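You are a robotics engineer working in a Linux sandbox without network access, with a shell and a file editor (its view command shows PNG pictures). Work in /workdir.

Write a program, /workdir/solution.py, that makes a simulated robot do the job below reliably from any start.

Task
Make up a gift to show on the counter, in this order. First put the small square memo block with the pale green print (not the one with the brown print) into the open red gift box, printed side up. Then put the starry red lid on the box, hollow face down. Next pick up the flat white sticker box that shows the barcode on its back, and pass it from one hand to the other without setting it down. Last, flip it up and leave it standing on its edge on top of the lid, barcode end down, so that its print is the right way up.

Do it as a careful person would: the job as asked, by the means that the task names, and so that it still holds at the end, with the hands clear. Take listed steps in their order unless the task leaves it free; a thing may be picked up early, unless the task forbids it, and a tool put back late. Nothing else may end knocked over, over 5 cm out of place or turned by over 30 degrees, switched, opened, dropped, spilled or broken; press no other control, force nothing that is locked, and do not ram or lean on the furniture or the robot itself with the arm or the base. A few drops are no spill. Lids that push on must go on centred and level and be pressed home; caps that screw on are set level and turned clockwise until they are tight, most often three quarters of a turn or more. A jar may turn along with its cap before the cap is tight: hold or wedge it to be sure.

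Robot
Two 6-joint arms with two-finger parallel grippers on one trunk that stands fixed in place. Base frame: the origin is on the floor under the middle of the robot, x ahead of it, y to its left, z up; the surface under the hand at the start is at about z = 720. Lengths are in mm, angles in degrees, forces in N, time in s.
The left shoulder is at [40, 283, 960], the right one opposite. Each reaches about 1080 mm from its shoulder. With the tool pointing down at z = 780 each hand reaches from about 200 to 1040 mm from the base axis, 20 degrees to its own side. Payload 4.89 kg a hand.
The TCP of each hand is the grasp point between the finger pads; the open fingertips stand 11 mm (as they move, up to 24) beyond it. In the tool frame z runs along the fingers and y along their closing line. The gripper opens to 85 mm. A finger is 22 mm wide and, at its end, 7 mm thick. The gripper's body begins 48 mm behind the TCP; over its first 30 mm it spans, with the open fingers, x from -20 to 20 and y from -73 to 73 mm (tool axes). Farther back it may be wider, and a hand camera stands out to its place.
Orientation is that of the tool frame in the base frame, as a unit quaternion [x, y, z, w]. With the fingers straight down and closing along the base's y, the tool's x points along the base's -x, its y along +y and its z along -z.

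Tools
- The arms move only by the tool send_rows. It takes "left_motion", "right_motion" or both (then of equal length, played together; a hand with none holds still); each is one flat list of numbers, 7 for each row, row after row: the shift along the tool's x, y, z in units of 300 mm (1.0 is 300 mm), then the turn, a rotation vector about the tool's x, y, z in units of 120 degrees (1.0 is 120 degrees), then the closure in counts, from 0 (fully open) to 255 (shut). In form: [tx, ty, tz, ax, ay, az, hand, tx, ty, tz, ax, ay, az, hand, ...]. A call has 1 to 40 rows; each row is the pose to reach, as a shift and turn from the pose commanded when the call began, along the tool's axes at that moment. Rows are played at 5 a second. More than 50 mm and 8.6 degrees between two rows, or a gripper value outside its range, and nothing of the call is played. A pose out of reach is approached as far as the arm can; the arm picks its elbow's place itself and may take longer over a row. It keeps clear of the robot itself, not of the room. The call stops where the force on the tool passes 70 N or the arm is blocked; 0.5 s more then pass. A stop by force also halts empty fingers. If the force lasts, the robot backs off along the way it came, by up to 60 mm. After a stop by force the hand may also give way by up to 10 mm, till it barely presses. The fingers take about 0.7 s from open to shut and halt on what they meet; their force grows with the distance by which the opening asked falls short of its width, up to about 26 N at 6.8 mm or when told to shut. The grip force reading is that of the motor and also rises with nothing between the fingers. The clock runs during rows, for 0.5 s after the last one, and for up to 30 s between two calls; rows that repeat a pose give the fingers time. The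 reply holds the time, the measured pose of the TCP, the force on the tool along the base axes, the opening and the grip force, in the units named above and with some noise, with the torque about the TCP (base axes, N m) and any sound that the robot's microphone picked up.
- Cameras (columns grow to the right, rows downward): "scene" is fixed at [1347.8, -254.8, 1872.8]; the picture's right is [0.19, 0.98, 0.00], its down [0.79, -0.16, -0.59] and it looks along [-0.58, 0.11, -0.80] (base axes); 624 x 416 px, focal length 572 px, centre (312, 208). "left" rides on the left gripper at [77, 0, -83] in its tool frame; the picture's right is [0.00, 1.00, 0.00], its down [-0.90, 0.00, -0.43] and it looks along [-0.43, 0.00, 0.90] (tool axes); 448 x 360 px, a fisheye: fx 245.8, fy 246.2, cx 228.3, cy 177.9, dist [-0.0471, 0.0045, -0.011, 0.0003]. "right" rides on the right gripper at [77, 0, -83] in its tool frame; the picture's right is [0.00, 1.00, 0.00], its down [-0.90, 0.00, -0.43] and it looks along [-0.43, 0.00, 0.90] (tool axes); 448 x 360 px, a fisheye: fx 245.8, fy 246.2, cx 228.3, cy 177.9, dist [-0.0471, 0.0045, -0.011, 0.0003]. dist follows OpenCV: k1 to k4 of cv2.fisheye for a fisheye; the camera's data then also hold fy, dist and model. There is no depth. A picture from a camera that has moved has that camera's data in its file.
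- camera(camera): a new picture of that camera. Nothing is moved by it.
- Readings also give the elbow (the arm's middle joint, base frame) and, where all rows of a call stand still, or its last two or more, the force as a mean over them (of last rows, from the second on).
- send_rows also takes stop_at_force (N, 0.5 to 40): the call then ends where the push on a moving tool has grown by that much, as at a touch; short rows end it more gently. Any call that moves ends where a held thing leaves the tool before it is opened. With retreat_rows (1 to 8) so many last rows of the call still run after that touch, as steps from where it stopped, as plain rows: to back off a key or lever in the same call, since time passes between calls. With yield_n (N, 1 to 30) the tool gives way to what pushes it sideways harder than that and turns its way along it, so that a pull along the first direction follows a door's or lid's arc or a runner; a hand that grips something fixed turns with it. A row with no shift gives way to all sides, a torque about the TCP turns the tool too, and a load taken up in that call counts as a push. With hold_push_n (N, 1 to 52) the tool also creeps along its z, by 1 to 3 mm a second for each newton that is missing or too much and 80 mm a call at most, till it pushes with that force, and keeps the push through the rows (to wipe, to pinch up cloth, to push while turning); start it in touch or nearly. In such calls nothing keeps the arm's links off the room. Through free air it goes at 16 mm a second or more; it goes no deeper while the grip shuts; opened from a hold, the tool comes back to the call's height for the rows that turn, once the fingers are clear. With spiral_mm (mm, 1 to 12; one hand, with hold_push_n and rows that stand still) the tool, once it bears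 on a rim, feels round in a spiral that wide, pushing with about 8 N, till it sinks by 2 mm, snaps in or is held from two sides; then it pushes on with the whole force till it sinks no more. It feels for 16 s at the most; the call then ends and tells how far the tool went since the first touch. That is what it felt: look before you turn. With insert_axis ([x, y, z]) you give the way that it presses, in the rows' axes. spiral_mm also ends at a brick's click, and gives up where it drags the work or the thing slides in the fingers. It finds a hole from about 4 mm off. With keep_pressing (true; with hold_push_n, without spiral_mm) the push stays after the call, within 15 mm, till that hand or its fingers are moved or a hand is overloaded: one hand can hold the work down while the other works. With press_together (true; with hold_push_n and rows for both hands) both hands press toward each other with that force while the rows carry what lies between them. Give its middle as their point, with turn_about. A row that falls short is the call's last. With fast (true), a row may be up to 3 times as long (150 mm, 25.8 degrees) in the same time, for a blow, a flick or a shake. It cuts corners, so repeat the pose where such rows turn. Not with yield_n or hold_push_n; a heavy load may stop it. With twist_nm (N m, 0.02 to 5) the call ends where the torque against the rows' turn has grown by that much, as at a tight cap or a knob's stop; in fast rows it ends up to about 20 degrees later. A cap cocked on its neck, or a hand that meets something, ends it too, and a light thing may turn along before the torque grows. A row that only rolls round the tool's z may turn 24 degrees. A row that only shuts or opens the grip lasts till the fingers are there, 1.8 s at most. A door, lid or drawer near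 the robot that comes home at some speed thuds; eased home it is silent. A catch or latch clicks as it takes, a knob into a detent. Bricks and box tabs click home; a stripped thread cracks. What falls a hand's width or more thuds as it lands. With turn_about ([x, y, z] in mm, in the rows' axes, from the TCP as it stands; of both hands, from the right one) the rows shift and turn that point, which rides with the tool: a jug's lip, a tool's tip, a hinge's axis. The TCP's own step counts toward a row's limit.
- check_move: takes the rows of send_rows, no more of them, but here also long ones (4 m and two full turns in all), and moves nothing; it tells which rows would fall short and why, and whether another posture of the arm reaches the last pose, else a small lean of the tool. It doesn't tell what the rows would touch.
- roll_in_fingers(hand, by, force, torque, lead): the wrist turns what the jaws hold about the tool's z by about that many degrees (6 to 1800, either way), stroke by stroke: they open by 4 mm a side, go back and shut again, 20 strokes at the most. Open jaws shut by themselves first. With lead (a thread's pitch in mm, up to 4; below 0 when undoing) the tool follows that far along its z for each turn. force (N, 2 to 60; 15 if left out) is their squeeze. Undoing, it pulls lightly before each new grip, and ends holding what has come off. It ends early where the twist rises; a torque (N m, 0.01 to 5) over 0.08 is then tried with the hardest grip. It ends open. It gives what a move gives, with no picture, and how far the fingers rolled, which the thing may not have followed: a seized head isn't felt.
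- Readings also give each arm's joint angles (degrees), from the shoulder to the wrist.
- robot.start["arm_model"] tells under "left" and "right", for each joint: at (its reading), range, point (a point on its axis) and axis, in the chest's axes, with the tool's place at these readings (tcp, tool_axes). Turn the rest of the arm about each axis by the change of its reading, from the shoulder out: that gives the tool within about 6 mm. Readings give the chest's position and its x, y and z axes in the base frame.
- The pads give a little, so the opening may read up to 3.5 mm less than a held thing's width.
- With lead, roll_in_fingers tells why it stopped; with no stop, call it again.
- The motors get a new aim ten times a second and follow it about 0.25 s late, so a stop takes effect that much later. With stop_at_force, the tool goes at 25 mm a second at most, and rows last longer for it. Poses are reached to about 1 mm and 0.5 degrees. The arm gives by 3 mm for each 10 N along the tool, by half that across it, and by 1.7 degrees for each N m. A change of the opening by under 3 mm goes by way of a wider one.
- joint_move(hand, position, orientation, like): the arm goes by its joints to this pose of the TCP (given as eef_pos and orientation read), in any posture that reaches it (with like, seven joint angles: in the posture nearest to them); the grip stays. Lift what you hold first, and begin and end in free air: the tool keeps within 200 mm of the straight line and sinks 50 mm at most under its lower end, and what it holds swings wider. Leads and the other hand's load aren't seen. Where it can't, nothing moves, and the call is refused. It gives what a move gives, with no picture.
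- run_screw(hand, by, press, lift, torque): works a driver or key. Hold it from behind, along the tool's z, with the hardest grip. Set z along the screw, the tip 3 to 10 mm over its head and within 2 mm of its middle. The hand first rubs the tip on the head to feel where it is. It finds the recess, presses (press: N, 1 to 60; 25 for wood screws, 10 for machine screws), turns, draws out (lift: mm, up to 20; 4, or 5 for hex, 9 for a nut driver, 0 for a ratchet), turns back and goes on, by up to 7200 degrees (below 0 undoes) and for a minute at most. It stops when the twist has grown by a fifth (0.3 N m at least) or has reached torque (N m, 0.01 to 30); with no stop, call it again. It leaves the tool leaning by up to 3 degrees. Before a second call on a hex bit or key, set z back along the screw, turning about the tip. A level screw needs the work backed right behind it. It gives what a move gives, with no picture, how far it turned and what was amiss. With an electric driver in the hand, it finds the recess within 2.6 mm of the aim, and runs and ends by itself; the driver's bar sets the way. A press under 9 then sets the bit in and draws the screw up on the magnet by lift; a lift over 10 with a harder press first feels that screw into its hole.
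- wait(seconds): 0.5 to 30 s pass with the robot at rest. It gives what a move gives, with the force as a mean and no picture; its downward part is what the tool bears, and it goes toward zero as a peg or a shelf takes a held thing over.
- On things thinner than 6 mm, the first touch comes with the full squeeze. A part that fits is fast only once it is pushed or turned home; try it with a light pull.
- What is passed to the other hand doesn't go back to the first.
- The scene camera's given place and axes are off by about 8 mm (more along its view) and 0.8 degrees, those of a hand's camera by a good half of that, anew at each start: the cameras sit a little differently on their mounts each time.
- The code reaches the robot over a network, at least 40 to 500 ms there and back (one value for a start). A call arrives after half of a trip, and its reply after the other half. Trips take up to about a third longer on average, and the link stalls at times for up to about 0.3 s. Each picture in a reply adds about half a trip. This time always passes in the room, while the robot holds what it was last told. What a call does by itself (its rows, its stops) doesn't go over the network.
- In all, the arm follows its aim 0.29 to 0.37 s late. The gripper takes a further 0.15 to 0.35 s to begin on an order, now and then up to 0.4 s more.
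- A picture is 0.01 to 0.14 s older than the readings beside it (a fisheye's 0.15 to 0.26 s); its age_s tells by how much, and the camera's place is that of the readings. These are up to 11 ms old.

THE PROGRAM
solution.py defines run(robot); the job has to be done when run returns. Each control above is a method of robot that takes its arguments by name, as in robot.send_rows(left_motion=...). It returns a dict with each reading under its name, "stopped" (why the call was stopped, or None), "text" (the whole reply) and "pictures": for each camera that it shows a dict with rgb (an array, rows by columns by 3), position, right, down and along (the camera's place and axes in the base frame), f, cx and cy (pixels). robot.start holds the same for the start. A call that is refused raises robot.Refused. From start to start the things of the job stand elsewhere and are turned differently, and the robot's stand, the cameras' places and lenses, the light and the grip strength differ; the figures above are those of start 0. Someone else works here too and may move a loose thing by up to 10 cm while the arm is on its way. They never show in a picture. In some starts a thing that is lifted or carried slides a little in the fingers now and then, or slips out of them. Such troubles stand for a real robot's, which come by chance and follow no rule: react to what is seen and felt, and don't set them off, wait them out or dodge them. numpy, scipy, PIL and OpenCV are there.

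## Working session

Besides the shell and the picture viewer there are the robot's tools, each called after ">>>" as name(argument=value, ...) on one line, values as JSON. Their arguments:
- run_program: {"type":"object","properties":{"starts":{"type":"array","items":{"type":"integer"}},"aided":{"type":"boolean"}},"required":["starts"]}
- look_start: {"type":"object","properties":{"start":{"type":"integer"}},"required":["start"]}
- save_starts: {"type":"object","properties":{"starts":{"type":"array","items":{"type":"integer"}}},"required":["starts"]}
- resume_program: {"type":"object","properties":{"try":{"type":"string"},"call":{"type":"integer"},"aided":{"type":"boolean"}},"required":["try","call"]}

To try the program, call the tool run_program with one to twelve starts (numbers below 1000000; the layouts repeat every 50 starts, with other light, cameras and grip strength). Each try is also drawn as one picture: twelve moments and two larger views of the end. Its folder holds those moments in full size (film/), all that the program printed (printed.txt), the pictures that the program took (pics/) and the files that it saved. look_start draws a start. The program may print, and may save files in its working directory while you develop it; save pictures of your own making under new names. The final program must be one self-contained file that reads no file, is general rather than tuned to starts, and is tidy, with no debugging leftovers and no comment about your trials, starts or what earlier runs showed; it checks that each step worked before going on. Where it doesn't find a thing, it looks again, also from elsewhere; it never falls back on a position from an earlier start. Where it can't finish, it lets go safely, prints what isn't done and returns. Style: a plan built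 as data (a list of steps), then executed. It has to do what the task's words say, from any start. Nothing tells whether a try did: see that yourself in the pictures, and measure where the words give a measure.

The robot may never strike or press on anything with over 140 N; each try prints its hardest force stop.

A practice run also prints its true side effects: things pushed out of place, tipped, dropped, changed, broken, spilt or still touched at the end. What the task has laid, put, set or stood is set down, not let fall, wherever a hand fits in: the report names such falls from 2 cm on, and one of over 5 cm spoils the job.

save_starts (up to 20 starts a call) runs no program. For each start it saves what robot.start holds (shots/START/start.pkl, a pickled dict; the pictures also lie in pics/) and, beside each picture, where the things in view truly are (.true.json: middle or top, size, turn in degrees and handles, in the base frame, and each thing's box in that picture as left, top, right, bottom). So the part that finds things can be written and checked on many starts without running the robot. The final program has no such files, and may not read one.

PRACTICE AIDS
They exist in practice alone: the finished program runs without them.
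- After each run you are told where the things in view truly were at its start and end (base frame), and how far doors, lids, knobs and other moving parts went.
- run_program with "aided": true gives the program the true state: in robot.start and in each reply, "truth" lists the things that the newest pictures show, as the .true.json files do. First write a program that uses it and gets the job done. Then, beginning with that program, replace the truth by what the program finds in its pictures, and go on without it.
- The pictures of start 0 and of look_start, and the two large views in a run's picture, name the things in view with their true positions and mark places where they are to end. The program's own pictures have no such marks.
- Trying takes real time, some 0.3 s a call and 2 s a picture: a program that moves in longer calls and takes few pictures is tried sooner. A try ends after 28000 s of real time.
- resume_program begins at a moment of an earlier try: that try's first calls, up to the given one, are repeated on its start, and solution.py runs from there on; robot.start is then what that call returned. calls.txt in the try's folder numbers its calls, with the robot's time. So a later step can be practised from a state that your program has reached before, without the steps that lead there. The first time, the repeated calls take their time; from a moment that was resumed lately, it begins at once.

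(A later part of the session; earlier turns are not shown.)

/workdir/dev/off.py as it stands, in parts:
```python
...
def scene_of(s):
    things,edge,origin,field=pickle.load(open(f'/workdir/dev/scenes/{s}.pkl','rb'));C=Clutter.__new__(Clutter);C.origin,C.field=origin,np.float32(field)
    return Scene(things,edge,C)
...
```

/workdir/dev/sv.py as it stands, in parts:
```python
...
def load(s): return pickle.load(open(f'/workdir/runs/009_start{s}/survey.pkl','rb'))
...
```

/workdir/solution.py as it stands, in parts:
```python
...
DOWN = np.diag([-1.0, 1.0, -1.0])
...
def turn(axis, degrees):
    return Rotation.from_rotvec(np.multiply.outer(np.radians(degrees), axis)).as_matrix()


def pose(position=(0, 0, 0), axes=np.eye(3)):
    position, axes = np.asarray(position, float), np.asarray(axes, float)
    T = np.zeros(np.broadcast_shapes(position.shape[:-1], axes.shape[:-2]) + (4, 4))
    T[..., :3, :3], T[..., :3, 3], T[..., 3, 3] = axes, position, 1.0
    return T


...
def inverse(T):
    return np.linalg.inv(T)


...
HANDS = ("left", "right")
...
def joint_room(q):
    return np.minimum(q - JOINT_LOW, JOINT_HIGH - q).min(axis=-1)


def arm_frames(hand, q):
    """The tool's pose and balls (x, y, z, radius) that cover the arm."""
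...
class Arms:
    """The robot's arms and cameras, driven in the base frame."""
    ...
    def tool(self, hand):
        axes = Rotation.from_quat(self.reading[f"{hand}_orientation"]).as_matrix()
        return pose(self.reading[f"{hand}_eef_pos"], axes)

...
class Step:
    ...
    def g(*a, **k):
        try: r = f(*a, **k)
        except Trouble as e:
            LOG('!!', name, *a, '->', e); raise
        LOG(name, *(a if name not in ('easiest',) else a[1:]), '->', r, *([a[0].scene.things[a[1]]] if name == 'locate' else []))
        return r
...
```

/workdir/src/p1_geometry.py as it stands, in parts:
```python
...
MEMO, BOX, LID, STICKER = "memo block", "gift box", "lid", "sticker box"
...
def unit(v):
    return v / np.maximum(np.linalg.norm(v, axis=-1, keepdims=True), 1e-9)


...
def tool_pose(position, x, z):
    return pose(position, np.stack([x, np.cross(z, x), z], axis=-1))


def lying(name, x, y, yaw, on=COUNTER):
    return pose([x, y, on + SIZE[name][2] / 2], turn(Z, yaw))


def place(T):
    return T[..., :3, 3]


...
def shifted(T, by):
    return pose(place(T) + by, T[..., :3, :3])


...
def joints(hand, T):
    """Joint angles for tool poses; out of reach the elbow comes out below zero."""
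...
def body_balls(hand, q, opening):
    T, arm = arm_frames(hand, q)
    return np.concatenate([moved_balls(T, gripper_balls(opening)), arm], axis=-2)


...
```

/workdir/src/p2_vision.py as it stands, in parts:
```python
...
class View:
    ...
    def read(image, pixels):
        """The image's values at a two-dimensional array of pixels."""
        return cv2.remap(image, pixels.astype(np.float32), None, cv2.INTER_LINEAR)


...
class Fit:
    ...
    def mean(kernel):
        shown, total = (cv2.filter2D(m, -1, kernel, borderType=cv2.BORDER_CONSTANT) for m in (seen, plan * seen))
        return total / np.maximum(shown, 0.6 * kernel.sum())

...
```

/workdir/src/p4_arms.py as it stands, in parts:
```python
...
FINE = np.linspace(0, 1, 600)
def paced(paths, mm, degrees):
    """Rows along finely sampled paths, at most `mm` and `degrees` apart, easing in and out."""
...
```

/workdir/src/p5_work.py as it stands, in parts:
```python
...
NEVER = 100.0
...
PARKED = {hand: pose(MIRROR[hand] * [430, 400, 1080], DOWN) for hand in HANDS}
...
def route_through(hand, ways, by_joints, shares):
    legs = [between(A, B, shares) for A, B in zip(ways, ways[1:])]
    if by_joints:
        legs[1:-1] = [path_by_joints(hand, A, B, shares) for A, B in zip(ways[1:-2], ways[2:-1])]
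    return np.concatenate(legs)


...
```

```bash
cd /workdir; cut -c1-330 runs/011_start6/log.txt | grep -v truth
```

```text
   0.0 #0 r0 ===== find the things on the counter 
  37.9 #28 r92 ===== put the memo block into the gift box {lid:[[651.3, -222.0, 730.0] h74.5 z[0.0, 0.0, 1.0]],gift box:[[637.1, 111.4, 750.0] h94.5 z[0.0, 0.0, 1.0]],sticker box:[[590.4, 280.4, 729.0] h-0.1 z[0.0, 0.0, 1.0]],memo block:[[789.4, 191.9, 731.0] h61.8 z[0.0, 0.0, 1.0]]}
  37.9 #28 r93 easiest take the memo block -> Move(0.64,put,memo block,{'left': ('[[0.0, 0.0, 9.3] h180.0 z[0.0, 0.0, -1.0]]', 80.0)},[[637.1, 111.4, 733.0] h-165.5 z[0.0, 0.0, 1.0]])
  63.7 #29 r119 travel  left [[789.4, 191.9, 850.3] h-118.2 z[0.0, 0.0, -1.0]] 85.00 -> None
  64.8 #32 r123 locate  memo block [left] -> True [[790.4, 192.7, 731.0] h61.6 z[0.0, 0.0, 1.0]]
  64.8 #32 r123 glance  memo block [left] -> True
  69.7 #34 r129 feel_way  {left:[[790.4, 192.7, 740.3] h-118.4 z[0.0, 0.0, -1.0]]} -> None
  72.4 #36 r134 grasp  left memo block [[790.4, 192.7, 731.0] h61.6 z[0.0, 0.0, 1.0]] -> None
  79.9 #38 r147 travel  left [[637.6, 111.2, 828.0] h174.4 z[-0.0, -0.0, -1.0]] -> None
  81.0 #41 r153 locate  gift box [left] -> True [[638.4, 111.3, 750.0] h94.3 z[0.0, 0.0, 1.0]]
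  81.0 #41 r153 glance  gift box [left] -> True
  88.5 #44 r166 touch_down  left [[638.9, 111.1, 743.0] h174.3 z[-0.0, -0.0, -1.0]] 20 -> 2.30
  95.8 #47 r177 travel  left [[689.8, 130.0, 944.8] h-160.0 z[-0.16, -0.06, -0.98]] 85.00 -> None
  96.9 #49 r180 locate  gift box [left] -> True [[638.3, 111.5, 750.0] h94.4 z[0.0, 0.0, 1.0]]
  96.9 #49 r180 ===== put the lid on the gift box {lid:[[651.3, -222.0, 730.0] h74.5 z[0.0, 0.0, 1.0]],gift box:[[638.3, 111.5, 750.0] h94.4 z[0.0, 0.0, 1.0]],sticker box:[[590.4, 280.4, 729.0] h-0.1 z[0.0, 0.0, 1.0]]}
  99.8 #50 r183 travel  left [[690.4, 130.5, 914.8] h-160.0 z[-0.16, -0.06, -0.98]] 85.00 -> None
 105.6 #53 r193 travel  left [[430.0, 400.0, 1080.0] h180.0 z[0.0, 0.0, -1.0]] 85.00 -> None
 111.4 #54 r200 travel  right [[610.5, 159.6, 914.8] h-60.0 z[0.09, -0.15, -0.98]] 85.00 -> None
 118.2 #57 r210 travel  right [[430.0, -400.0, 1080.0] h180.0 z[0.0, 0.0, -1.0]] 85.00 -> None
 118.2 #57 r210 locate  gift box [left,right] -> True [[637.2, 111.4, 750.0] h94.4 z[0.0, 0.0, 1.0]]
 118.2 #57 r213 easiest bring the lid to the box -> Move(0.00,put,lid,{'left': ('[[101.7, 0.0, 7.7] h180.0 z[-0.44, 0.0, -0.9]]', 85.0), 'right': ('[[-101.7, 0.0, 7.7] h-0.0 z[0.44, -0.0, -0.9]]', 85.0)},[[637.2, 111.4, 772.0] h94.4 z[0.0, 0.0, 1.0]])
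 126.3 #58 r221 travel  right [[624.2, -320.1, 812.7] h74.5 z[0.12, 0.42, -0.9]] 85.00 -> None
 131.6 #59 r228 travel  left [[678.5, -124.0, 812.7] h-105.5 z[-0.12, -0.42, -0.9]] 85.00 -> None
 132.7 #63 r233 locate  lid [left,right] -> True [[651.6, -221.6, 730.0] h74.4 z[0.0, 0.0, 1.0]]
 132.7 #63 r233 glance  lid [left,right] -> True
 137.4 #65 r238 feel_way  {left:[[679.0, -123.6, 737.7] h-105.6 z[-0.12, -0.42, -0.9]],right:[[624.3, -319.6, 737.7] h74.4 z[0.12, 0.42, -0.9]]} -> None
 142.8 #70 r249 squeezed [2.5, -0.7, 0.0, 0.0, 0.0, -0.4] fit(s=0.59,f=11,n=110) [[-0.6, -0.5, -0.7, 0.3, -0.3, -0.1],[0.9, -0.4, -0.3, -0.3, 0.3, -0.2]]
 149.9 #73 r260 carry_lid  [[651.6, -221.6, 805.0] h74.4 z[0.0, 0.0, 1.0]] -> None
 163.3 #78 r282 carry_lid  [[644.4, -55.1, 805.0] h84.4 z[0.0, 0.0, 1.0]] -> None
 176.5 #83 r303 carry_lid  [[637.2, 111.4, 805.0] h94.4 z[0.0, 0.0, 1.0]] -> None
 177.8 #84 r306 carry_lid  [[637.2, 111.4, 800.0] h94.4 z[0.0, 0.0, 1.0]] -> None
 178.9 #87 r311 in hand [1.1, 2.6, 3.2, -10.0, 1.0, -0.2] fit(s=0.76,f=11,n=110)
 182.6 #90 r318 carry_lid  [[637.2, 111.4, 794.0] h94.4 z[0.0, 0.0, 1.0]] 2 -> None
 183.9 #91 r320 carry_lid  [[637.2, 111.4, 793.0] h94.4 z[0.0, 0.0, 1.0]] 1 -> None
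 187.7 #93 r326 carry_lid  [[637.2, 111.4, 786.0] h94.4 z[0.0, 0.0, 1.0]] 1 -> None
 188.8 #94 r328 rim [-0.1, -0.1, -0.4, 17.1, 9.5, 44.8] [0.2, -0.7, 13.9, -0.0, 0.0, 0.1]
 191.0 #95 r331 carry_lid  [[637.2, 111.4, 775.0] h94.4 z[0.0, 0.0, 1.0]] 2 -> None
 193.7 #96 r336 carry_lid  [[637.2, 111.4, 770.5] h94.4 z[0.0, 0.0, 1.0]] 1 -> None
 199.1 #102 r347 locate  lid [left,right] -> True [[639.6, 111.5, 772.0] h94.9 z[0.0, 0.0, 1.0]]
 199.1 #102 r348 locate  sticker box [left,right,scene] -> True [[619.0, 324.2, 729.0] h-0.2 z[0.0, 0.0, 1.0]]
 199.1 #102 r348 glance  lid [left,right] -> True
 199.1 #102 r348 lid on [-0.1, -2.3, 0.0, 0.0, 0.0, 0.5]
 199.1 #102 r348 ===== press the lid home {gift box:[[639.6, 111.5, 750.0] h94.9 z[0.0, 0.0, 1.0]],sticker box:[[619.0, 324.2, 729.0] h-0.2 z[0.0, 0.0, 1.0]],lid:[[639.6, 111.5, 772.0] h94.9 z[0.0, 0.0, 1.0]]}
 199.1 #102 r348 easiest press the lid -> Move(0.08,press,lid,{'left': ('[[0.0, 0.0, 29.0] h180.0 z[0.0, 0.0, -1.0]]', 60.0)},[[639.6, 111.5, 772.0] h94.9 z[0.0, 0.0, 1.0]])
 205.6 #103 r355 travel  right [[430.0, -400.0, 1080.0] h180.0 z[0.0, 0.0, -1.0]] 85.00 -> None
 208.8 #104 r359 travel  left [[639.6, 111.5, 911.0] h-85.1 z[0.0, 0.0, -1.0]] 60.00 -> None
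 209.9 #107 r363 locate  lid [left] -> True [[639.8, 111.6, 772.0] h94.9 z[0.0, 0.0, 1.0]]
 209.9 #107 r363 glance  lid [left] -> True
 216.9 #110 r370 touch_down  left [[639.8, 111.6, 801.0] h-85.1 z[0.0, 0.0, -1.0]] 22 -> -0.37
 219.2 #111 r374 proud -2.07
 219.2 #112 r376 STOP stopped in row 4 (left hand): the held thing left the tool; the commanded pose is now the measured one
 224.3 #114 r381 recover  -> None
 224.3 #114 r381 ===== pick up the sticker box {gift box:[[639.8, 111.6, 750.0] h94.9 z[0.0, 0.0, 1.0]],sticker box:[[619.0, 324.2, 729.0] h-0.2 z[0.0, 0.0, 1.0]],lid:[[639.8, 111.6, 772.0] h94.9 z[0.0, 0.0, 1.0]]}
 224.3 #114 r383 easiest take the sticker box -> Move(4.03,slide,sticker box,{'left': ('[[0.0, 0.0, 28.0] h-45.0 z[0.0, 0.0, -1.0]]', 60.0)},[[531.0, 404.2, 729.0] h-0.2 z[0.0, 0.0, 1.0]])
 229.8 #115 r389 travel  left [[619.0, 324.2, 867.0] h-45.2 z[0.0, 0.0, -1.0]] 60.00 -> None
 230.8 #118 r393 locate  sticker box [left] -> True [[619.0, 324.0, 729.0] h-0.6 z[0.0, 0.0, 1.0]]
 230.8 #118 r393 glance  sticker box [left] -> True
 237.7 #121 r402 touch_down  left [[619.0, 324.0, 757.0] h-45.6 z[0.0, 0.0, -1.0]] 8 -> -0.37
 248.4 #127 r421 locate  sticker box [left] -> True [[535.9, 399.2, 729.0] h-1.9 z[0.0, 0.0, 1.0]]
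 248.4 #127 r421 glance  sticker box [left] -> True
 248.4 #127 r421 slide  Move(4.03,slide,sticker box,{'left': ('[[0.0, 0.0, 28.0] h-45.0 z[0.0, 0.0, -1.0]]', 60.0)},[[531.0, 404.2, 729.0] h-0.2 z[0.0, 0.0, 1.0]]) -> None
 248.4 #127 r423 easiest take the sticker box -> Move(3.76,slide,sticker box,{'left': ('[[0.0, 0.0, 28.0] h180.0 z[0.0, 0.0, -1.0]]', 60.0)},[[531.0, 399.2, 729.0] h-1.9 z[0.0, 0.0, 1.0]])
 256.9 #128 r433 travel  left [[535.9, 399.2, 867.0] h178.1 z[0.0, 0.0, -1.0]] 60.00 -> None
 258.0 #131 r437 locate  sticker box [left] -> True [[537.7, 397.6, 729.0] h-2.1 z[0.0, 0.0, 1.0]]
 258.0 #131 r437 glance  sticker box [left] -> True
 264.9 #134 r445 touch_down  left [[537.7, 397.6, 757.0] h177.9 z[0.0, 0.0, -1.0]] 8 -> -0.27
 271.2 #140 r457 locate  sticker box [left] -> True [[530.3, 399.0, 729.0] h-1.9 z[0.0, 0.0, 1.0]]
 271.2 #140 r457 glance  sticker box [left] -> True
 271.2 #140 r457 slide  Move(3.76,slide,sticker box,{'left': ('[[0.0, 0.0, 28.0] h180.0 z[0.0, 0.0, -1.0]]', 60.0)},[[531.0, 399.2, 729.0] h-1.9 z[0.0, 0.0, 1.0]]) -> None
 271.2 #140 r459 easiest take the sticker box -> Move(0.37,pinch,sticker box,{'left': ('[[-42.0, 53.5, 0.0] h-150.0 z[0.5, -0.87, 0.0]]', 44.0)},[[530.3, 399.0, 729.0] h-1.9 z[0.0, 0.0, 1.0]])
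 271.2 #141 r466 STOP stopped in row 7 (left hand): the arm was blocked; the commanded pose is now the measured one
 276.5 #141 r466 !! travel  left [[459.4, 511.2, 729.0] h-151.9 z[0.47, -0.88, 0.0]] 44.00 -> stopped in row 7 (left hand): the arm was blocked; the commanded pose is now the measured one
 280.4 #143 r470 recover  -> None
 280.4 #143 r472 easiest take the sticker box -> Move(0.37,pinch,sticker box,{'left': ('[[-42.0, 53.5, 0.0] h-150.0 z[0.5, -0.87, 0.0]]', 44.0)},[[530.3, 399.0, 729.0] h-1.9 z[0.0, 0.0, 1.0]])
 286.9 #144 r481 travel  left [[459.4, 511.2, 729.0] h-151.9 z[0.47, -0.88, 0.0]] 44.00 -> None
 293.3 #145 r490 travel  right [[595.8, 285.6, 931.2] h120.0 z[-0.25, 0.43, -0.87]] 85.00 -> None
 294.4 #148 r494 locate  sticker box [right] -> True [[529.0, 399.6, 729.0] h-1.9 z[0.0, 0.0, 1.0]]
 294.4 #148 r494 glance  sticker box [right] -> True
 301.0 #149 r502 travel  right [[430.0, -400.0, 1080.0] h180.0 z[0.0, 0.0, -1.0]] 85.00 -> None
 305.9 #151 r508 feel_way  {left:[[488.8, 454.4, 729.0] h-151.9 z[0.47, -0.88, 0.0]]} -> None
 308.9 #153 r513 grasp  left sticker box [[529.0, 399.6, 729.0] h-1.9 z[0.0, 0.0, 1.0]] -> None
 311.3 #154 r517 ===== pass the sticker box to the other hand {gift box:[[639.8, 111.6, 750.0] h94.9 z[0.0, 0.0, 1.0]],lid:[[639.8, 111.6, 772.0] h94.9 z[0.0, 0.0, 1.0]]}
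 311.3 #154 r520 easiest pass the sticker box -> Move(1.78,pass,sticker box,{'left': ('[[-41.9, 52.9, -0.2] h-149.8 z[0.5, -0.86, 0.0]]', 44.0), 'right': ('[[-59.0, -42.0, 0.0] h60.0 z[0.87, -0.5, 0.0]]', 44.0)},[[560.0, -150.0, 870.0] h-75.0 z[0.0, 0.0, 1.0]])
 326.5 #156 r548 travel  left [[600.2, -95.8, 869.8] h135.2 z[-0.7, -0.71, 0.0]] -> None
 331.2 #157 r559 travel  right [[568.9, -96.8, 1105.7] h-100.0 z[-0.03, -0.17, -0.98]] 85.00 -> None
 332.3 #159 r563 follow_load  left [right] -> True
 332.3 #159 r564 easiest pass the sticker box -> Move(1.87,pass,sticker box,{'left': ('[[-41.5, 53.3, -0.2] h-149.9 z[0.5, -0.87, 0.0]]', 44.0), 'right': ('[[-59.0, -42.0, 0.0] h-120.0 z[0.87, -0.5, 0.0]]', 44.0)},[[559.1, -149.4, 870.9] h-75.0 z[0.01, 0.0, 1.0]])
 340.2 #160 r579 !! travel  right [[520.0, -40.5, 871.0] h165.0 z[-0.26, -0.97, 0.0]] 44.00 -> the right hand fell short
 342.7 #162 r584 recover  -> None
 342.7 #162 r587 easiest pass the sticker box -> Move(1.89,pass,sticker box,{'left': ('[[-41.5, 53.3, -0.2] h-149.9 z[0.5, -0.87, 0.0]]', 44.0), 'right': ('[[-59.0, -21.0, 0.0] h-105.0 z[0.97, -0.26, 0.0]]', 44.0)},[[560.0, -50.0, 870.0] h-60.0 z[0.0, 0.0, 1.0]])
 350.1 #163 r601 travel  left [[585.4, 12.6, 869.8] h150.1 z[-0.5, -0.87, 0.0]] -> None
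 355.1 #164 r611 travel  right [[610.9, -68.2, 1105.0] h160.0 z[-0.16, 0.06, -0.98]] 85.00 -> None
 356.2 #166 r615 follow_load  left [right] -> True
 356.2 #166 r616 easiest pass the sticker box -> Move(1.99,pass,sticker box,{'left': ('[[-41.8, 53.1, -0.2] h-149.7 z[0.5, -0.86, 0.0]]', 44.0), 'right': ('[[-59.0, -21.0, 0.0] h-105.0 z[0.97, -0.26, 0.0]]', 44.0)},[[560.3, -50.1, 870.0] h-59.9 z[-0.0, 0.0, 1.0]])
 362.9 #167 r627 !! travel  right [[495.6, 53.1, 869.5] h-164.9 z[0.26, -0.97, 0.0]] 44.00 -> the right hand fell short
 365.8 #169 r632 recover  -> None
 365.8 #169 r636 easiest pass the sticker box -> Move(1.78,pass,sticker box,{'left': ('[[-41.8, 53.1, -0.2] h-149.7 z[0.5, -0.86, 0.0]]', 44.0), 'right': ('[[-59.0, -42.0, 0.0] h60.0 z[0.87, -0.5, 0.0]]', 44.0)},[[560.0, -150.0, 870.0] h-75.0 z[0.0, 0.0, 1.0]])
 373.4 #170 r648 !! travel  left [[600.5, -95.9, 869.8] h135.3 z[-0.7, -0.71, 0.0]] -> the left hand fell short
 375.9 #172 r653 recover  -> None
 375.9 #172 r656 easiest pass the sticker box -> Move(1.78,pass,sticker box,{'left': ('[[-41.8, 53.1, -0.2] h-149.7 z[0.5, -0.86, 0.0]]', 44.0), 'right': ('[[-59.0, -42.0, 0.0] h60.0 z[0.87, -0.5, 0.0]]', 44.0)},[[560.0, -150.0, 870.0] h-75.0 z[0.0, 0.0, 1.0]])
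 381.6 #173 r665 !! travel  left [[600.5, -95.9, 869.8] h135.3 z[-0.7, -0.71, 0.0]] -> the left hand fell short
 383.4 #175 r668 recover  -> None
 383.4 #175 r671 easiest pass the sticker box -> Move(1.78,pass,sticker box,{'left': ('[[-41.8, 53.1, -0.2] h-149.7 z[0.5, -0.86, 0.0]]', 44.0), 'right': ('[[-59.0, -42.0, 0.0] h60.0 z[0.87, -0.5, 0.0]]', 44.0)},[[560.0, -150.0, 870.0] h-75.0 z[0.0, 0.0, 1.0]])
 393.8 #177 r692 !! travel  left [[600.5, -95.9, 869.8] h135.3 z[-0.7, -0.71, 0.0]] -> the left hand fell short
 395.7 #179 r696 recover  -> None
 395.7 #179 r699 easiest pass the sticker box -> Move(1.78,pass,sticker box,{'left': ('[[-41.8, 53.1, -0.2] h-149.7 z[0.5, -0.86, 0.0]]', 44.0), 'right': ('[[-59.0, -42.0, 0.0] h60.0 z[0.87, -0.5, 0.0]]', 44.0)},[[560.0, -150.0, 870.0] h-75.0 z[0.0, 0.0, 1.0]])
 402.1 #182 r711 recover  -> None
 402.1 #182 r715 easiest pass the sticker box -> Move(1.78,pass,sticker box,{'left': ('[[-41.8, 53.1, -0.2] h-149.7 z[0.5, -0.86, 0.0]]', 44.0), 'right': ('[[-59.0, -42.0, 0.0] h60.0 z[0.87, -0.5, 0.0]]', 44.0)},[[560.0, -150.0, 870.0] h-75.0 z[0.0, 0.0, 1.0]])
 408.9 #185 r729 recover  -> None
 408.9 #185 r732 easiest pass the sticker box -> Move(1.78,pass,sticker box,{'left': ('[[-41.8, 53.1, -0.2] h-149.7 z[0.5, -0.86, 0.0]]', 44.0), 'right': ('[[-59.0, -42.0, 0.0] h60.0 z[0.87, -0.5, 0.0]]', 44.0)},[[560.0, -150.0, 870.0] h-75.0 z[0.0, 0.0, 1.0]])
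 415.3 #188 r746 recover  -> None
 415.3 #188 r749 easiest pass the sticker box -> Move(1.78,pass,sticker box,{'left': ('[[-41.8, 53.1, -0.2] h-149.7 z[0.5, -0.86, 0.0]]', 44.0), 'right': ('[[-59.0, -42.0, 0.0] h60.0 z[0.87, -0.5, 0.0]]', 44.0)},[[560.0, -150.0, 870.0] h-75.0 z[0.0, 0.0, 1.0]])
```

View /workdir/runs/011_start6/film.png

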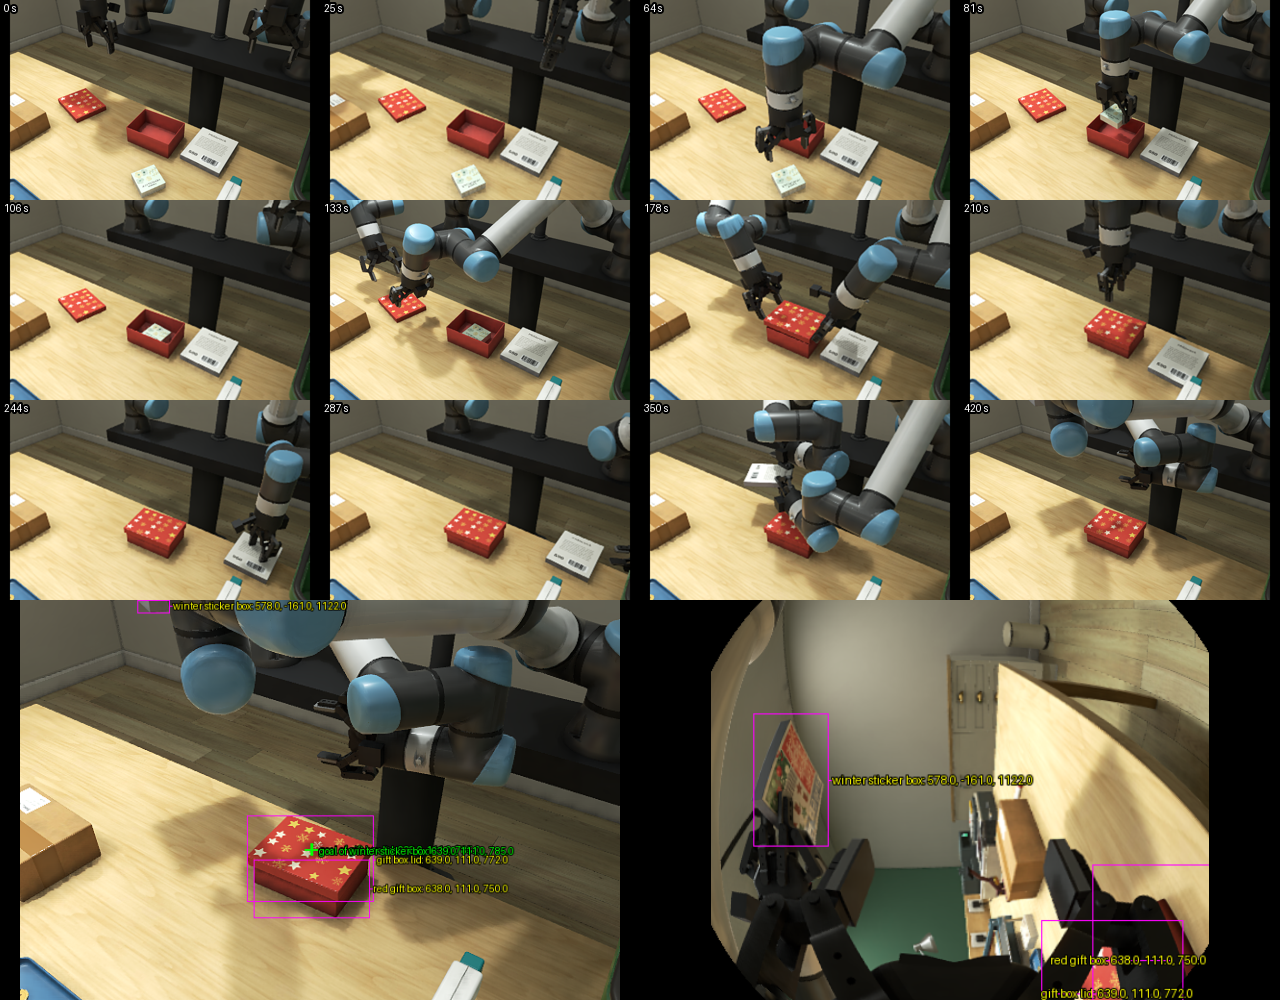

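```bash
cd /workdir; ls runs/011_start6 runs/011_start6/film; sed -n '138,145p;158,163p' runs/011_start6/calls.txt | cut -c1-400; grep truth runs/011_start6/log.txt | grep -o '^ *[0-9.]* #[0-9]*\|truth [a-z]*\|ticker box [^;]*' | paste -s | sed 's/\t *\([0-9.]* #\)/\n\1/g' | head -40
```

```text
runs/011_start6:
calls.txt
film
film.png
log.txt
pics
printed.txt
solution.py

runs/011_start6/film:
00_0s.png
01_25s.png
02_64s.png
03_81s.png
04_106s.png
05_133s.png
06_178s.png
07_210s.png
08_244s.png
09_287s.png
10_350s.png
11_420s.png
138 271.2 s wait
139 271.3 s camera
140 271.4 s camera
141 276.5 s send_rows
142 278.1 s send_rows
143 280.4 s send_rows
144 286.9 s send_rows
145 293.3 s send_rows
158 332.3 s wait
159 332.4 s camera
160 340.2 s send_rows
161 341.6 s send_rows
162 342.7 s send_rows
163 350.1 s send_rows
   5.7 #4	truth left	ticker box [591.0, 280.0, 729.0] -90.0 90
5.7 #5	truth right	ticker box [591.0, 280.0, 729.0] -90.0 90
10.0 #8	truth left	ticker box [591.0, 280.0, 729.0] -90.0 90
10.0 #9	truth right	ticker box [591.0, 280.0, 729.0] -90.0 90
15.0 #12	truth left	ticker box [591.0, 280.0, 729.0] -90.0 90
15.0 #13	truth right	ticker box [591.0, 280.0, 729.0] -90.0 90
19.8 #16	truth left	ticker box [591.0, 280.0, 729.0] -90.0 90
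19.8 #17	truth right	ticker box [591.0, 280.0, 729.0] -90.0 90
26.5 #20	truth left	ticker box [591.0, 280.0, 729.0] -90.0 90
26.5 #21	truth right	ticker box [591.0, 280.0, 729.0] -90.0 90
31.2 #24	truth left	ticker box [591.0, 280.0, 729.0] -90.0 90
31.2 #25	truth right	ticker box [591.0, 280.0, 729.0] -90.0 90
37.9 #28	truth scene	ticker box [591.0, 280.0, 729.0] -90.0 90
64.8 #31	truth left	ticker box [591.0, 280.0, 729.0] -90.0 90
64.8 #32	truth scene	ticker box [591.0, 280.0, 729.0] -90.0 90
81.0 #40	truth left	ticker box [591.0, 280.0, 729.0] -90.0 90
81.0 #41	truth scene	ticker box [591.0, 280.0, 729.0] -90.0 90
96.9 #49	truth left	ticker box [591.0, 280.0, 729.0] -90.0 90
100.9 #52	truth left	ticker box [591.0, 280.0, 729.0] -90.0 90
112.5 #56	truth right	ticker box [591.0, 280.0, 729.0] -90.0 90
132.7 #61	truth left	ticker box [591.0, 280.0, 729.0] -90.0 90
132.7 #62	truth right	ticker box [591.0, 280.0, 729.0] -90.0 90
132.7 #63	truth scene	ticker box [591.0, 280.0, 729.0] -90.0 90
142.8 #69	truth left	ticker box [591.0, 280.0, 729.0] -90.0 90
142.8 #70	truth right	ticker box [591.0, 280.0, 729.0] -90.0 90
178.9 #86	truth left	ticker box [591.0, 280.0, 729.0] -90.0 90
178.9 #87	truth right	ticker box [591.0, 280.0, 729.0] -90.0 90
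180.3 #89	truth scene	ticker box [591.0, 280.0, 729.0] -90.0 90
199.1 #100	truth left	ticker box [620.0, 323.0, 729.0] -91.0 90
199.1 #101	truth right	ticker box [620.0, 323.0, 729.0] -91.0 90
199.1 #102	truth scene	ticker box [620.0, 323.0, 729.0] -91.0 90
209.9 #106	truth left	ticker box [620.0, 323.0, 729.0] -91.0 90
209.9 #107	truth scene	ticker box [620.0, 323.0, 729.0] -91.0 90
230.8 #117	truth left	ticker box [620.0, 323.0, 729.0] -91.0 90
230.8 #118	truth scene	ticker box [620.0, 323.0, 729.0] -91.0 90
248.4 #126	truth left	ticker box [537.0, 398.0, 729.0] -92.0 90
248.4 #127	truth scene	ticker box [537.0, 398.0, 729.0] -92.0 90
258.0 #130	truth left	ticker box [537.0, 398.0, 729.0] -92.0 90
258.0 #131	truth scene	ticker box [537.0, 398.0, 729.0] -92.0 90
271.2 #139	truth left	ticker box [529.0, 399.0, 729.0] -92.0 90
```

```bash
cd /workdir; cat dev/e4.py; cat dev/base.py | head -80
```

```text
def tip(w): return 24-56.85+np.sqrt(57.15**2-(w/2-5.9)**2)
def counts(w): return int(round((85-w)*3))
def run(robot):
    g=Rig(robot)
    up=lambda L,d:pose(L[:3,3]+Z*d,L[:3,:3])
    sh=lambda L,d:pose(L[:3,3]+np.array(d),L[:3,:3])
    def st(tag):
        r=g.last;l,rr=g.meas('left'),g.meas('right')
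        print(tag,r['time'],'sep %.1f'%np.linalg.norm(l[:3,3]-rr[:3,3]),'mid',((l[:3,3]+rr[:3,3])/2).round(1),'F',r['left_contact_force'],r['right_contact_force'],(r['stopped'] or '')[:60])
    def one(h,tag):
        r=g.last;print(tag,r['time'],r[h+'_eef_pos'],'F',r[h+'_contact_force'],r.get(h+'_mean force'),'M',r[h+'_moment'],r[h+'_gripper_width'],r[h+'_gripper_force'],r[h+'_joint angles'],(r['stopped'] or '')[:60])
    def tr(tag,n='gift box lid',c='scene'):
        g.note(robot.camera(camera=c));t=g.truth[n];print('   ',tag,t['centre'],t['yaw'],t['tilt'],t['foot_top_z'],'box',g.truth['red gift box']['centre'],g.truth['red gift box']['yaw']);return t
    def drag(h,c,top,d,w,F,R):
        g.move({h:pose([c[0],c[1],top+70],R)},{h:counts(w)});g.move({h:pose([c[0],c[1],top+tip(w)+4],R)})
        g.move({h:pose([c[0],c[1],top+tip(w)-4],R)},mm=2,stop_at_force=3)
        g.move({h:sh(g.cmd[h],d)},mm=6,hold_push_n=F);one(h,'drag')
        g.move({h:up(g.cmd[h],80)})
    t=g.truth['gift box lid'];drag('right',t['centre'],740,[50,-20,0],60,5,DOWN);t=tr('lid dragged by 50,-20')
    L=pose(t['centre'],rot(Z,t['yaw']))
    lean=25
    def hands(L,gap):
        out={}
        for h,s in (('left',1),('right',-1)):
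            n=s*L[:3,1];z=-n*np.sin(np.radians(lean))-Z*np.cos(np.radians(lean));x=-n*np.cos(np.radians(lean))+Z*np.sin(np.radians(lean))
            p=L[:3,3]+n*(59+gap)+Z*2
            out[h]=pose(p-z*11-x*11,np.c_[x,np.cross(z,x),z])
        return out
    P=dict(hold_push_n=16,press_together=True)
    g.move(hands(up(L,100),12),{'left':0,'right':0});g.move(hands(L,12),mm=20);g.move(hands(L,1),mm=3)
    g.play({h:[g.cmd[h]]*8 for h in HANDS},**P);st('pr')
    rel={h:np.linalg.inv(g.meas(h))@L for h in HANDS}
    def held():
        a,b=[(g.meas(h)@rel[h]) for h in HANDS];return lerp(a,b,.5)
    def carry(B,step=4,**kw):
        A=held();d,a=dist(A,B);k=max(2,int(np.ceil(max(d,a*2)/step)));rl={h:np.linalg.inv(A)@g.cmd[h] for h in HANDS}
        g.play({h:[lerp(A,B,(i+1)/k)@rl[h] for i in range(k)] for h in HANDS},**P,**kw)
        st('carry');print('      err',(held()[:3,3]-B[:3,3]).round(1),np.degrees(Rot.from_matrix(held()[:3,:3]@B[:3,:3].T).as_rotvec()).round(2))
    carry(up(L,70));b=g.truth['red gift box'];B=pose([*b['centre'][:2],800],rot(Z,b['yaw']-180))
    for f in (.34,.5,1): carry(lerp(held(),B,f))
    tr('over',c='left')
    carry(up(B,-6),2);carry(up(B,-6),2)
    for z in (-10,-14,-20,-26,-29,-31): carry(up(B,z),1)
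    tr('down',c='left')
    g.move(hands(held(),12),mm=3);g.move({h:up(g.cmd[h],100) for h in HANDS});tr('released',c='left')
    g.move({'left':pose([600,200,1000],DOWN),'right':pose([600,-200,1000],DOWN)})
    N='winter sticker box';s=g.truth[N];drag('left',np.array(s['centre'])+[8,0,0],738,[-50,0,0],60,5,DOWN);s=tr('dragged',N,'left')
    c=np.array(s['centre'])
    def pinch(c,side,beta,cam,back=0):
        z=rot(Z,-side*beta)@X;x=np.cross(Z,z)*cam
        return pose(c+[-74+16,side*40,0]-z*back,np.c_[x,np.cross(z,x),z])
    A=pinch(c,1,35,1,70)
    g.move({'left':up(A,200)});g.move({'left':A},{'left':counts(50)});robot.camera(camera='left');g.move({'left':pinch(c,1,35,1)},mm=15);one('left','at')
    g.move({'left':g.cmd['left']},{'left':255});one('left','shut')
    g.move({'left':up(g.cmd['left'],60)},mm=10,hold=4);one('left','lifted');s=tr('lifted',N,'left');c=np.array(s['centre'])
    A=pinch(c,-1,35,-1,70);print(g.check({'right':[up(A,150),A,pinch(c,-1,35,-1)]})['text'])
    g.move({'right':up(A,150)});g.move({'right':A},{'right':counts(50)});robot.camera(camera='right');g.move({'right':pinch(c,-1,35,-1)},mm=15);one('right','at')
    g.move({'right':g.cmd['right']},{'right':255});one('right','shut');one('left','')
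    g.move({'left':g.cmd['left']},{'left':counts(50)});g.move({'left':pinch(c,1,35,1,70)},mm=15);g.move({'left':up(g.cmd['left'],250)});one('right','has');s=tr('passed',N)
    g.move({'left':pose([520,400,1080],DOWN)})
    S=pose(c,np.eye(3));G=np.linalg.inv(S)@pinch(c,-1,35,-1)
    E=pose([*b['centre'][:2],782+74],rot(Z,-60)@rot(Y,90))
    g.move({'right':up(S,140)@G},mm=25);g.move({'right':up(E,50)@G},mm=25,deg=5);tr('flipped',N)
    g.move({'right':up(E,6)@G},mm=10);g.move({'right':up(E,-6)@G},mm=1,stop_at_force=3);one('right','touch');tr('touch',N)
    g.move({'right':g.cmd['right']},{'right':counts(50)});A=g.cmd['right'];g.move({'right':sh(A,-A[:3,2]*70)},mm=10);tr('end',N);robot.camera(camera='left')
import numpy as np, time, pickle
from scipy.spatial.transform import Rotation as Rot
HANDS=('left','right')
def pose(p,R):
    T=np.eye(4);T[:3,:3]=R;T[:3,3]=p;return T
def rot(axis,deg):
    a=np.array(axis,float);return Rot.from_rotvec(a/np.linalg.norm(a)*np.radians(deg)).as_matrix()
DOWN=np.diag([-1.,1,-1])
X,Y,Z=np.eye(3)
def lerp(A,B,t):
    r=Rot.from_matrix(A[:3,:3].T@B[:3,:3]).as_rotvec()
    return pose(A[:3,3]*(1-t)+B[:3,3]*t,A[:3,:3]@Rot.from_rotvec(r*t).as_matrix())
def dist(A,B):
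    return np.linalg.norm(A[:3,3]-B[:3,3]),np.degrees(Rot.from_matrix(A[:3,:3].T@B[:3,:3]).magnitude())
class Rig:
    def __init__(s,robot):
        s.r=robot;s.last=robot.start;s.grip={h:0 for h in HANDS};s.cmd={h:s.meas(h) for h in HANDS};s.truth={}
        s.note(robot.start)
    def note(s,r):
        if 'left_eef_pos' in r: s.last=r
        for t in r.get('truth',[]) or []:
            if 'centre' in t: s.truth[t['name']]=t
    def meas(s,h):
        return pose(s.last[h+'_eef_pos'],Rot.from_quat(s.last[h+'_orientation']).as_matrix())
    def row(s,h,T,g):
        D=np.linalg.inv(s.cmd[h])@T
        return [*(D[:3,3]/300),*(np.degrees(Rot.from_matrix(D[:3,:3]).as_rotvec())/120),g]
    def play(s,paths,grip={},**kw):
        s.grip.update(grip)
        n=len(next(iter(paths.values())))
        for i in range(0,n,40):
            a={h+'_motion':[float(v) for T in P[i:i+40] for v in s.row(h,T,s.grip[h])] for h,P in paths.items()}
            r=s.r.send_rows(**a,**kw);s.note(r)
            for h,P in paths.items():
                s.cmd[h]=P[i:i+40][-1] if not (r['stopped'] or 'hold_push_n' in kw) else s.meas(h)
            if r['stopped']: print('STOP',r['stopped']);break
        return r
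    def move(s,goal,grip={},mm=40,deg=8,hold=0,**kw):
        n=max(1,*[int(np.ceil(max(dist(s.cmd[h],T)[0]/mm,dist(s.cmd[h],T)[1]/deg))) for h,T in goal.items()])
        return s.play({h:[lerp(s.cmd[h],T,(i+1)/n) for i in range(n)]+[T]*hold for h,T in goal.items()},grip,**kw)
    def show(s,tag=''):
        r=s.last
        for h in HANDS:
            T=s.meas(h);e=np.degrees(Rot.from_matrix(T[:3,:3]@s.cmd[h][:3,:3].T).as_rotvec())
            print(tag,'t',r['time'],h,r[h+'_eef_pos'],'err',(T[:3,3]-s.cmd[h][:3,3]).round(1),e.round(2),'F',r[h+'_contact_force'],'M',r[h+'_moment'],'w',r[h+'_gripper_width'],r[h+'_gripper_force'])
    def check(s,goal):
        n=len(next(iter(goal.values())))
        r=s.r.check_move(**{h+'_motion':[float(v) for T in P for v in s.row(h,T,s.grip[h])] for h,P in goal.items()})
        return r
```

```bash
cd /workdir; cat > dev/o5.py <<'E'
exec(open('/workdir/dev/off.py').read())
np.set_printoptions(suppress=True,linewidth=200,precision=1)
S=scene_of(6);S.things={BOX:lying(BOX,639.8,111.6,94.9),LID:lying(LID,639.8,111.6,94.9,762),STICKER:lying(STICKER,530.3,399,-1.9)}
def tp(p,h,z):
    z=unit(np.array(z,float));x=np.array([np.cos(np.radians(h)),np.sin(np.radians(h)),0.]);x=unit(x-z*(x@z));return tool_pose(np.array(p,float),x,z)
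start=tp([531,399,867],177.9,[0,0,-1]);goal=tp([459.4,511.2,729],-151.9,[.47,-.88,0]);hand='left'
beside=body_balls('right',joints('right',PARKED['right']),85)
print(joints(hand,start),joints(hand,goal))
options=[]
for first, last, by_joints, via in product((0, 80, 180, 300), (0, 80, 180, 300), (0, 1), (0, 1)):
    ways = [start, shifted(start, first * Z), *[PARKED[hand]] * via, shifted(goal, last * Z), goal]
    route = route_through(hand, ways, by_joints, np.linspace(0, 1, 16))
    strain = S.strain(hand, route, 44, beside=beside)
    swings = np.abs(np.diff(joints(hand, route), axis=0)).max(axis=1)
    worst = max(strain.max() - max(strain[0], strain[-1]), 0) + NEVER * (swings.max() > 45)
    options.append((worst + strain.mean() + swings.sum() / 400, worst,(first,last,by_joints,via), ways, by_joints))
options.sort(key=lambda o:o[0])
for o in options[:5]: print(o[:3])
P=paced({hand:route_through(hand,options[0][3],options[0][4],FINE)},42,7.5)[hand]
for T in P: print(place(T),T[:3,2].round(2),joints(hand,T),S.strain(hand,T[None],44))
L=tp([600.2,-95.8,869.8],135.2,[-.7,-.71,0]);R=tp([520,-40.5,871],165,[-.26,-.97,0])
print(joints('left',L),joints('right',R))
a,b=body_balls('left',joints('left',L),44),body_balls('right',joints('right',R),44)
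d=np.linalg.norm(a[:,None,:3]-b[None,:,:3],axis=-1)-a[:,None,3]-b[None,:,3]
i,j=np.unravel_index(d[37:,37:].argmin(),d[37:,37:].shape);print(d.min(),d[37:,37:].min(),i,j,a[37+i],b[37+j],d[32:,32:].min())
E
python dev/o5.py
```

```text
[-14.    9.2 124.4 133.6  90.  -16.1] [-65.6  52.8 118.9  81.7  37.5 -90. ]
(np.float64(0.215341144780964), np.float64(0.0), (0, 80, 1, 0))
(np.float64(0.22627259129106517), np.float64(0.0), (0, 0, 0, 0))
(np.float64(0.249489871007534), np.float64(0.0), (80, 80, 1, 0))
(np.float64(0.25333484306140597), np.float64(0.0), (80, 0, 0, 0))
(np.float64(0.25621279889583287), np.float64(0.0), (0, 80, 0, 0))
[526.2 402.1 859.3] [-0. -0. -1.] [-15.2  10.  124.3 132.2  88.8 -17.8] [0.]
[516.3 407.7 845.2] [-0.1 -0.1 -1. ] [-17.6  11.4 124.2 129.3  86.3 -21.2] [0.]
[501.4 414.2 827.2] [-0.2 -0.2 -1. ] [-21.2  13.6 124.  125.   82.6 -26.4] [0.]
[487.2 418.9 812.9] [-0.2 -0.3 -0.9] [-24.8  15.8 123.8 120.7  79.  -31.6] [0.]
[474.6 422.  802.4] [-0.2 -0.4 -0.9] [-28.4  18.  123.6 116.5  75.4 -36.7] [0.]
[463.6 424.3 794.9] [-0.2 -0.5 -0.8] [-32.   20.2 123.5 112.2  71.7 -41.9] [0.]
[455.  426.3 790.6] [-0.2 -0.6 -0.7] [-35.5  22.3 123.3 108.1  68.1 -46.9] [0.]
[449.  428.6 788.9] [-0.2 -0.7 -0.7] [-39.   24.4 123.1 104.   64.6 -51.9] [0.]
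[445.3 431.9 789.1] [-0.2 -0.8 -0.6] [-42.4  26.5 122.9  99.9  61.1 -56.8] [0.]
[443.8 436.5 790.9] [-0.1 -0.9 -0.5] [-45.8  28.6 122.8  95.9  57.7 -61.6] [0.]
[444.2 443.1 793.8] [-0.  -0.9 -0.4] [-49.1  30.6 122.6  91.9  54.2 -66.4] [0.]
[446.2 451.9 797.3] [ 0.1 -0.9 -0.3] [-52.5  32.7 122.4  87.9  50.8 -71.2] [0.]
[449.1 462.9 800.9] [ 0.2 -1.  -0.2] [-55.8  34.6 122.3  84.   47.5 -75.9] [0.]
[452.5 476.1 804.3] [ 0.3 -1.  -0.1] [-59.   36.6 122.1  80.2  44.2 -80.5] [0.]
[456.1 492.1 807.1] [ 0.4 -0.9 -0.1] [-62.2  38.6 121.9  76.4  40.9 -85.2] [0.]
[459.3 510.2 808.9] [ 0.5 -0.9 -0. ] [-65.4  40.5 121.8  72.6  37.7 -89.8] [0.]
[459.4 511.2 770.1] [ 0.5 -0.9  0. ] [-65.6  46.5 120.7  77.2  37.5 -90. ] [0.]
[459.4 511.2 742.6] [ 0.5 -0.9  0. ] [-65.6  50.7 119.5  80.3  37.5 -90. ] [0.]
[459.4 511.2 729. ] [ 0.5 -0.9  0. ] [-65.6  52.8 118.9  81.7  37.5 -90. ] [0.]
[ 16.   72.1  35.8  17.9  28.6 -90. ] [ 40.   76.3  26.9  13.2 125.   90. ]
-4.269802142805446 -4.269802142805446 12 21 [ 602.3  264.2 1038.8   46. ] [582.7 193.3 991.   46. ] -4.269802142805446
```

```bash
cd /workdir; cat > dev/e7.py <<'E'
import pickle
def run(robot):
    A=Arms(robot);rng=np.random.default_rng(0);out=[]
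    q0={h:joints(h,A.tool(h)) for h in HANDS}
    def gaps(ql,qr):
        a,b=arm_frames('left',ql)[1],arm_frames('right',qr)[1]
        return (np.linalg.norm(a[...,:,None,:3]-b[...,None,:,:3],axis=-1)-a[...,:,None,3]-b[...,None,:,3]).min(axis=(-1,-2))
    s=np.linspace(0,1,300)
    while len(out)<60:
        T={h:pose(rng.uniform([500,-200,800],[850,200,1000]),turn(Z,rng.uniform(0,360))@turn(Y,rng.uniform(0,90))@turn(Z,rng.uniform(0,360))@DOWN) for h in HANDS}
        q={h:joints(h,T[h]) for h in HANDS}
        if min(joint_room(q[h]) for h in HANDS)<10: continue
        Q={h:q0[h]+np.outer(s,q[h]-q0[h]) for h in HANDS};g=gaps(Q['left'],Q['right'])
        if g.min()>-25: continue
        idx=[int(np.argmax(g<v)) for v in range(80,-25,-5)]
        if idx[0]<20: continue
        idx=list(np.linspace(0,idx[0],10).astype(int)[1:-1])+idx
        m={}
        for h in HANDS:
            st=inverse(A.tool(h))@arm_frames(h,Q[h][idx])[0]
            m[h+'_motion']=np.column_stack([place(st)/300,Rotation.from_matrix(st[:,:3,:3]).as_rotvec(degrees=True)/120,np.zeros(len(idx))]).ravel().tolist()
        try: r=robot.check_move(**m);t=r['text']
        except robot.Refused as e: t='REF '+str(e)
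        out.append((Q['left'][idx],Q['right'][idx],g[idx],t))
    pickle.dump(out,open('chk.pkl','wb'))
E
cat src/p[1-4]*.py dev/e7.py > solution.py
```

```text
(no output)
```

>>> run_program(starts=[6])

```text
start 6: the program ran to its end; ended at 12 s after 60 calls; force stops 0; side effects: none; picture: runs/012_start6/film.png
truly, at the start (base frame, mm): memo block middle [789.0, 192.0, 731.0], turned -28.0 degrees; red gift box top [637.0, 111.0, 721.0], turned 94.0 degrees; gift box lid middle [651.0, -222.0, 730.0], turned -105.0 degrees; red gift box middle [637.0, 111.0, 750.0], turned 94.0 degrees; winter sticker box middle [591.0, 280.0, 729.0], turned -90.0 degrees; shopping basket right handle middle [681.0, 553.0, 954.0], turned to 90.0 degrees (shut 90.0, open -12.0); spray bottle trigger middle [878.0, 425.0, 945.0], turned to -0.0 degrees (shut 0.0, open 20.0); parcel middle [860.0, -320.0, 755.0], turned -93.0 degrees; sponge middle [805.0, 420.0, 736.0]; shopping basket middle [680.0, 715.0, 835.0], turned -90.0 degrees
truly, at the end (base frame, mm): memo block middle [789.0, 192.0, 731.0], turned -28.0 degrees; red gift box top [637.0, 111.0, 721.0], turned 94.0 degrees; gift box lid middle [651.0, -222.0, 730.0], turned -105.0 degrees; red gift box middle [637.0, 111.0, 750.0], turned 94.0 degrees; winter sticker box middle [591.0, 280.0, 729.0], turned -90.0 degrees; shopping basket right handle middle [681.0, 553.0, 954.0], turned to 90.0 degrees (shut 90.0, open -12.0); spray bottle trigger middle [878.0, 425.0, 945.0], turned to -0.0 degrees (shut 0.0, open 20.0); parcel middle [860.0, -320.0, 755.0], turned -93.0 degrees; sponge middle [805.0, 420.0, 736.0]; shopping basket middle [680.0, 715.0, 835.0], turned -90.0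 degrees
truly, parts that move: shopping basket right handle turns from 90 (shut) to -12 (open) degrees: 90 at the start, 90 to 90 on the way, 90 at the end; spray bottle trigger turns from 0 (shut) to 20 (open) degrees: -0 at the start, -0 to -0 on the way, -0 at the end
```

```bash
cd /workdir; python - <<'E'
import pickle,re,numpy as np
np.set_printoptions(suppress=True,linewidth=200,precision=0)
D=pickle.load(open('runs/012_start6/chk.pkl','rb'))
for d in D[:3]: print(d[2],d[3][:900],'\n')
E
```

```text
[367. 335. 299. 264. 228. 190. 153. 116.  78.  75.  70.  65.  59.  54.  49.  44.  39.  34.  29.  24.  20.  14.   9.   4.  -1.  -5. -10. -16. -21.] every row is in reach 

[373. 345. 314. 281. 243. 205. 165. 124.  78.  73.  70.  65.  60.  54.  49.  44.  39.  33.  28.  23.  17.  15.   9.   4.  -1.  -6. -11. -17. -22.] left hand would fall short: row 28, 29 (row 28: the arm would meet the other arm; short by 6.0 mm and 1.0 degrees; another posture of the arm reaches the last pose) 

[369. 337. 304. 268. 234. 197. 158. 119.  80.  74.  69.  64.  59.  53.  48.  43.  38.  33.  28.  23.  18.  15.   8.   3.  -2.  -7. -12. -16. -21.] every row is in reach 
```

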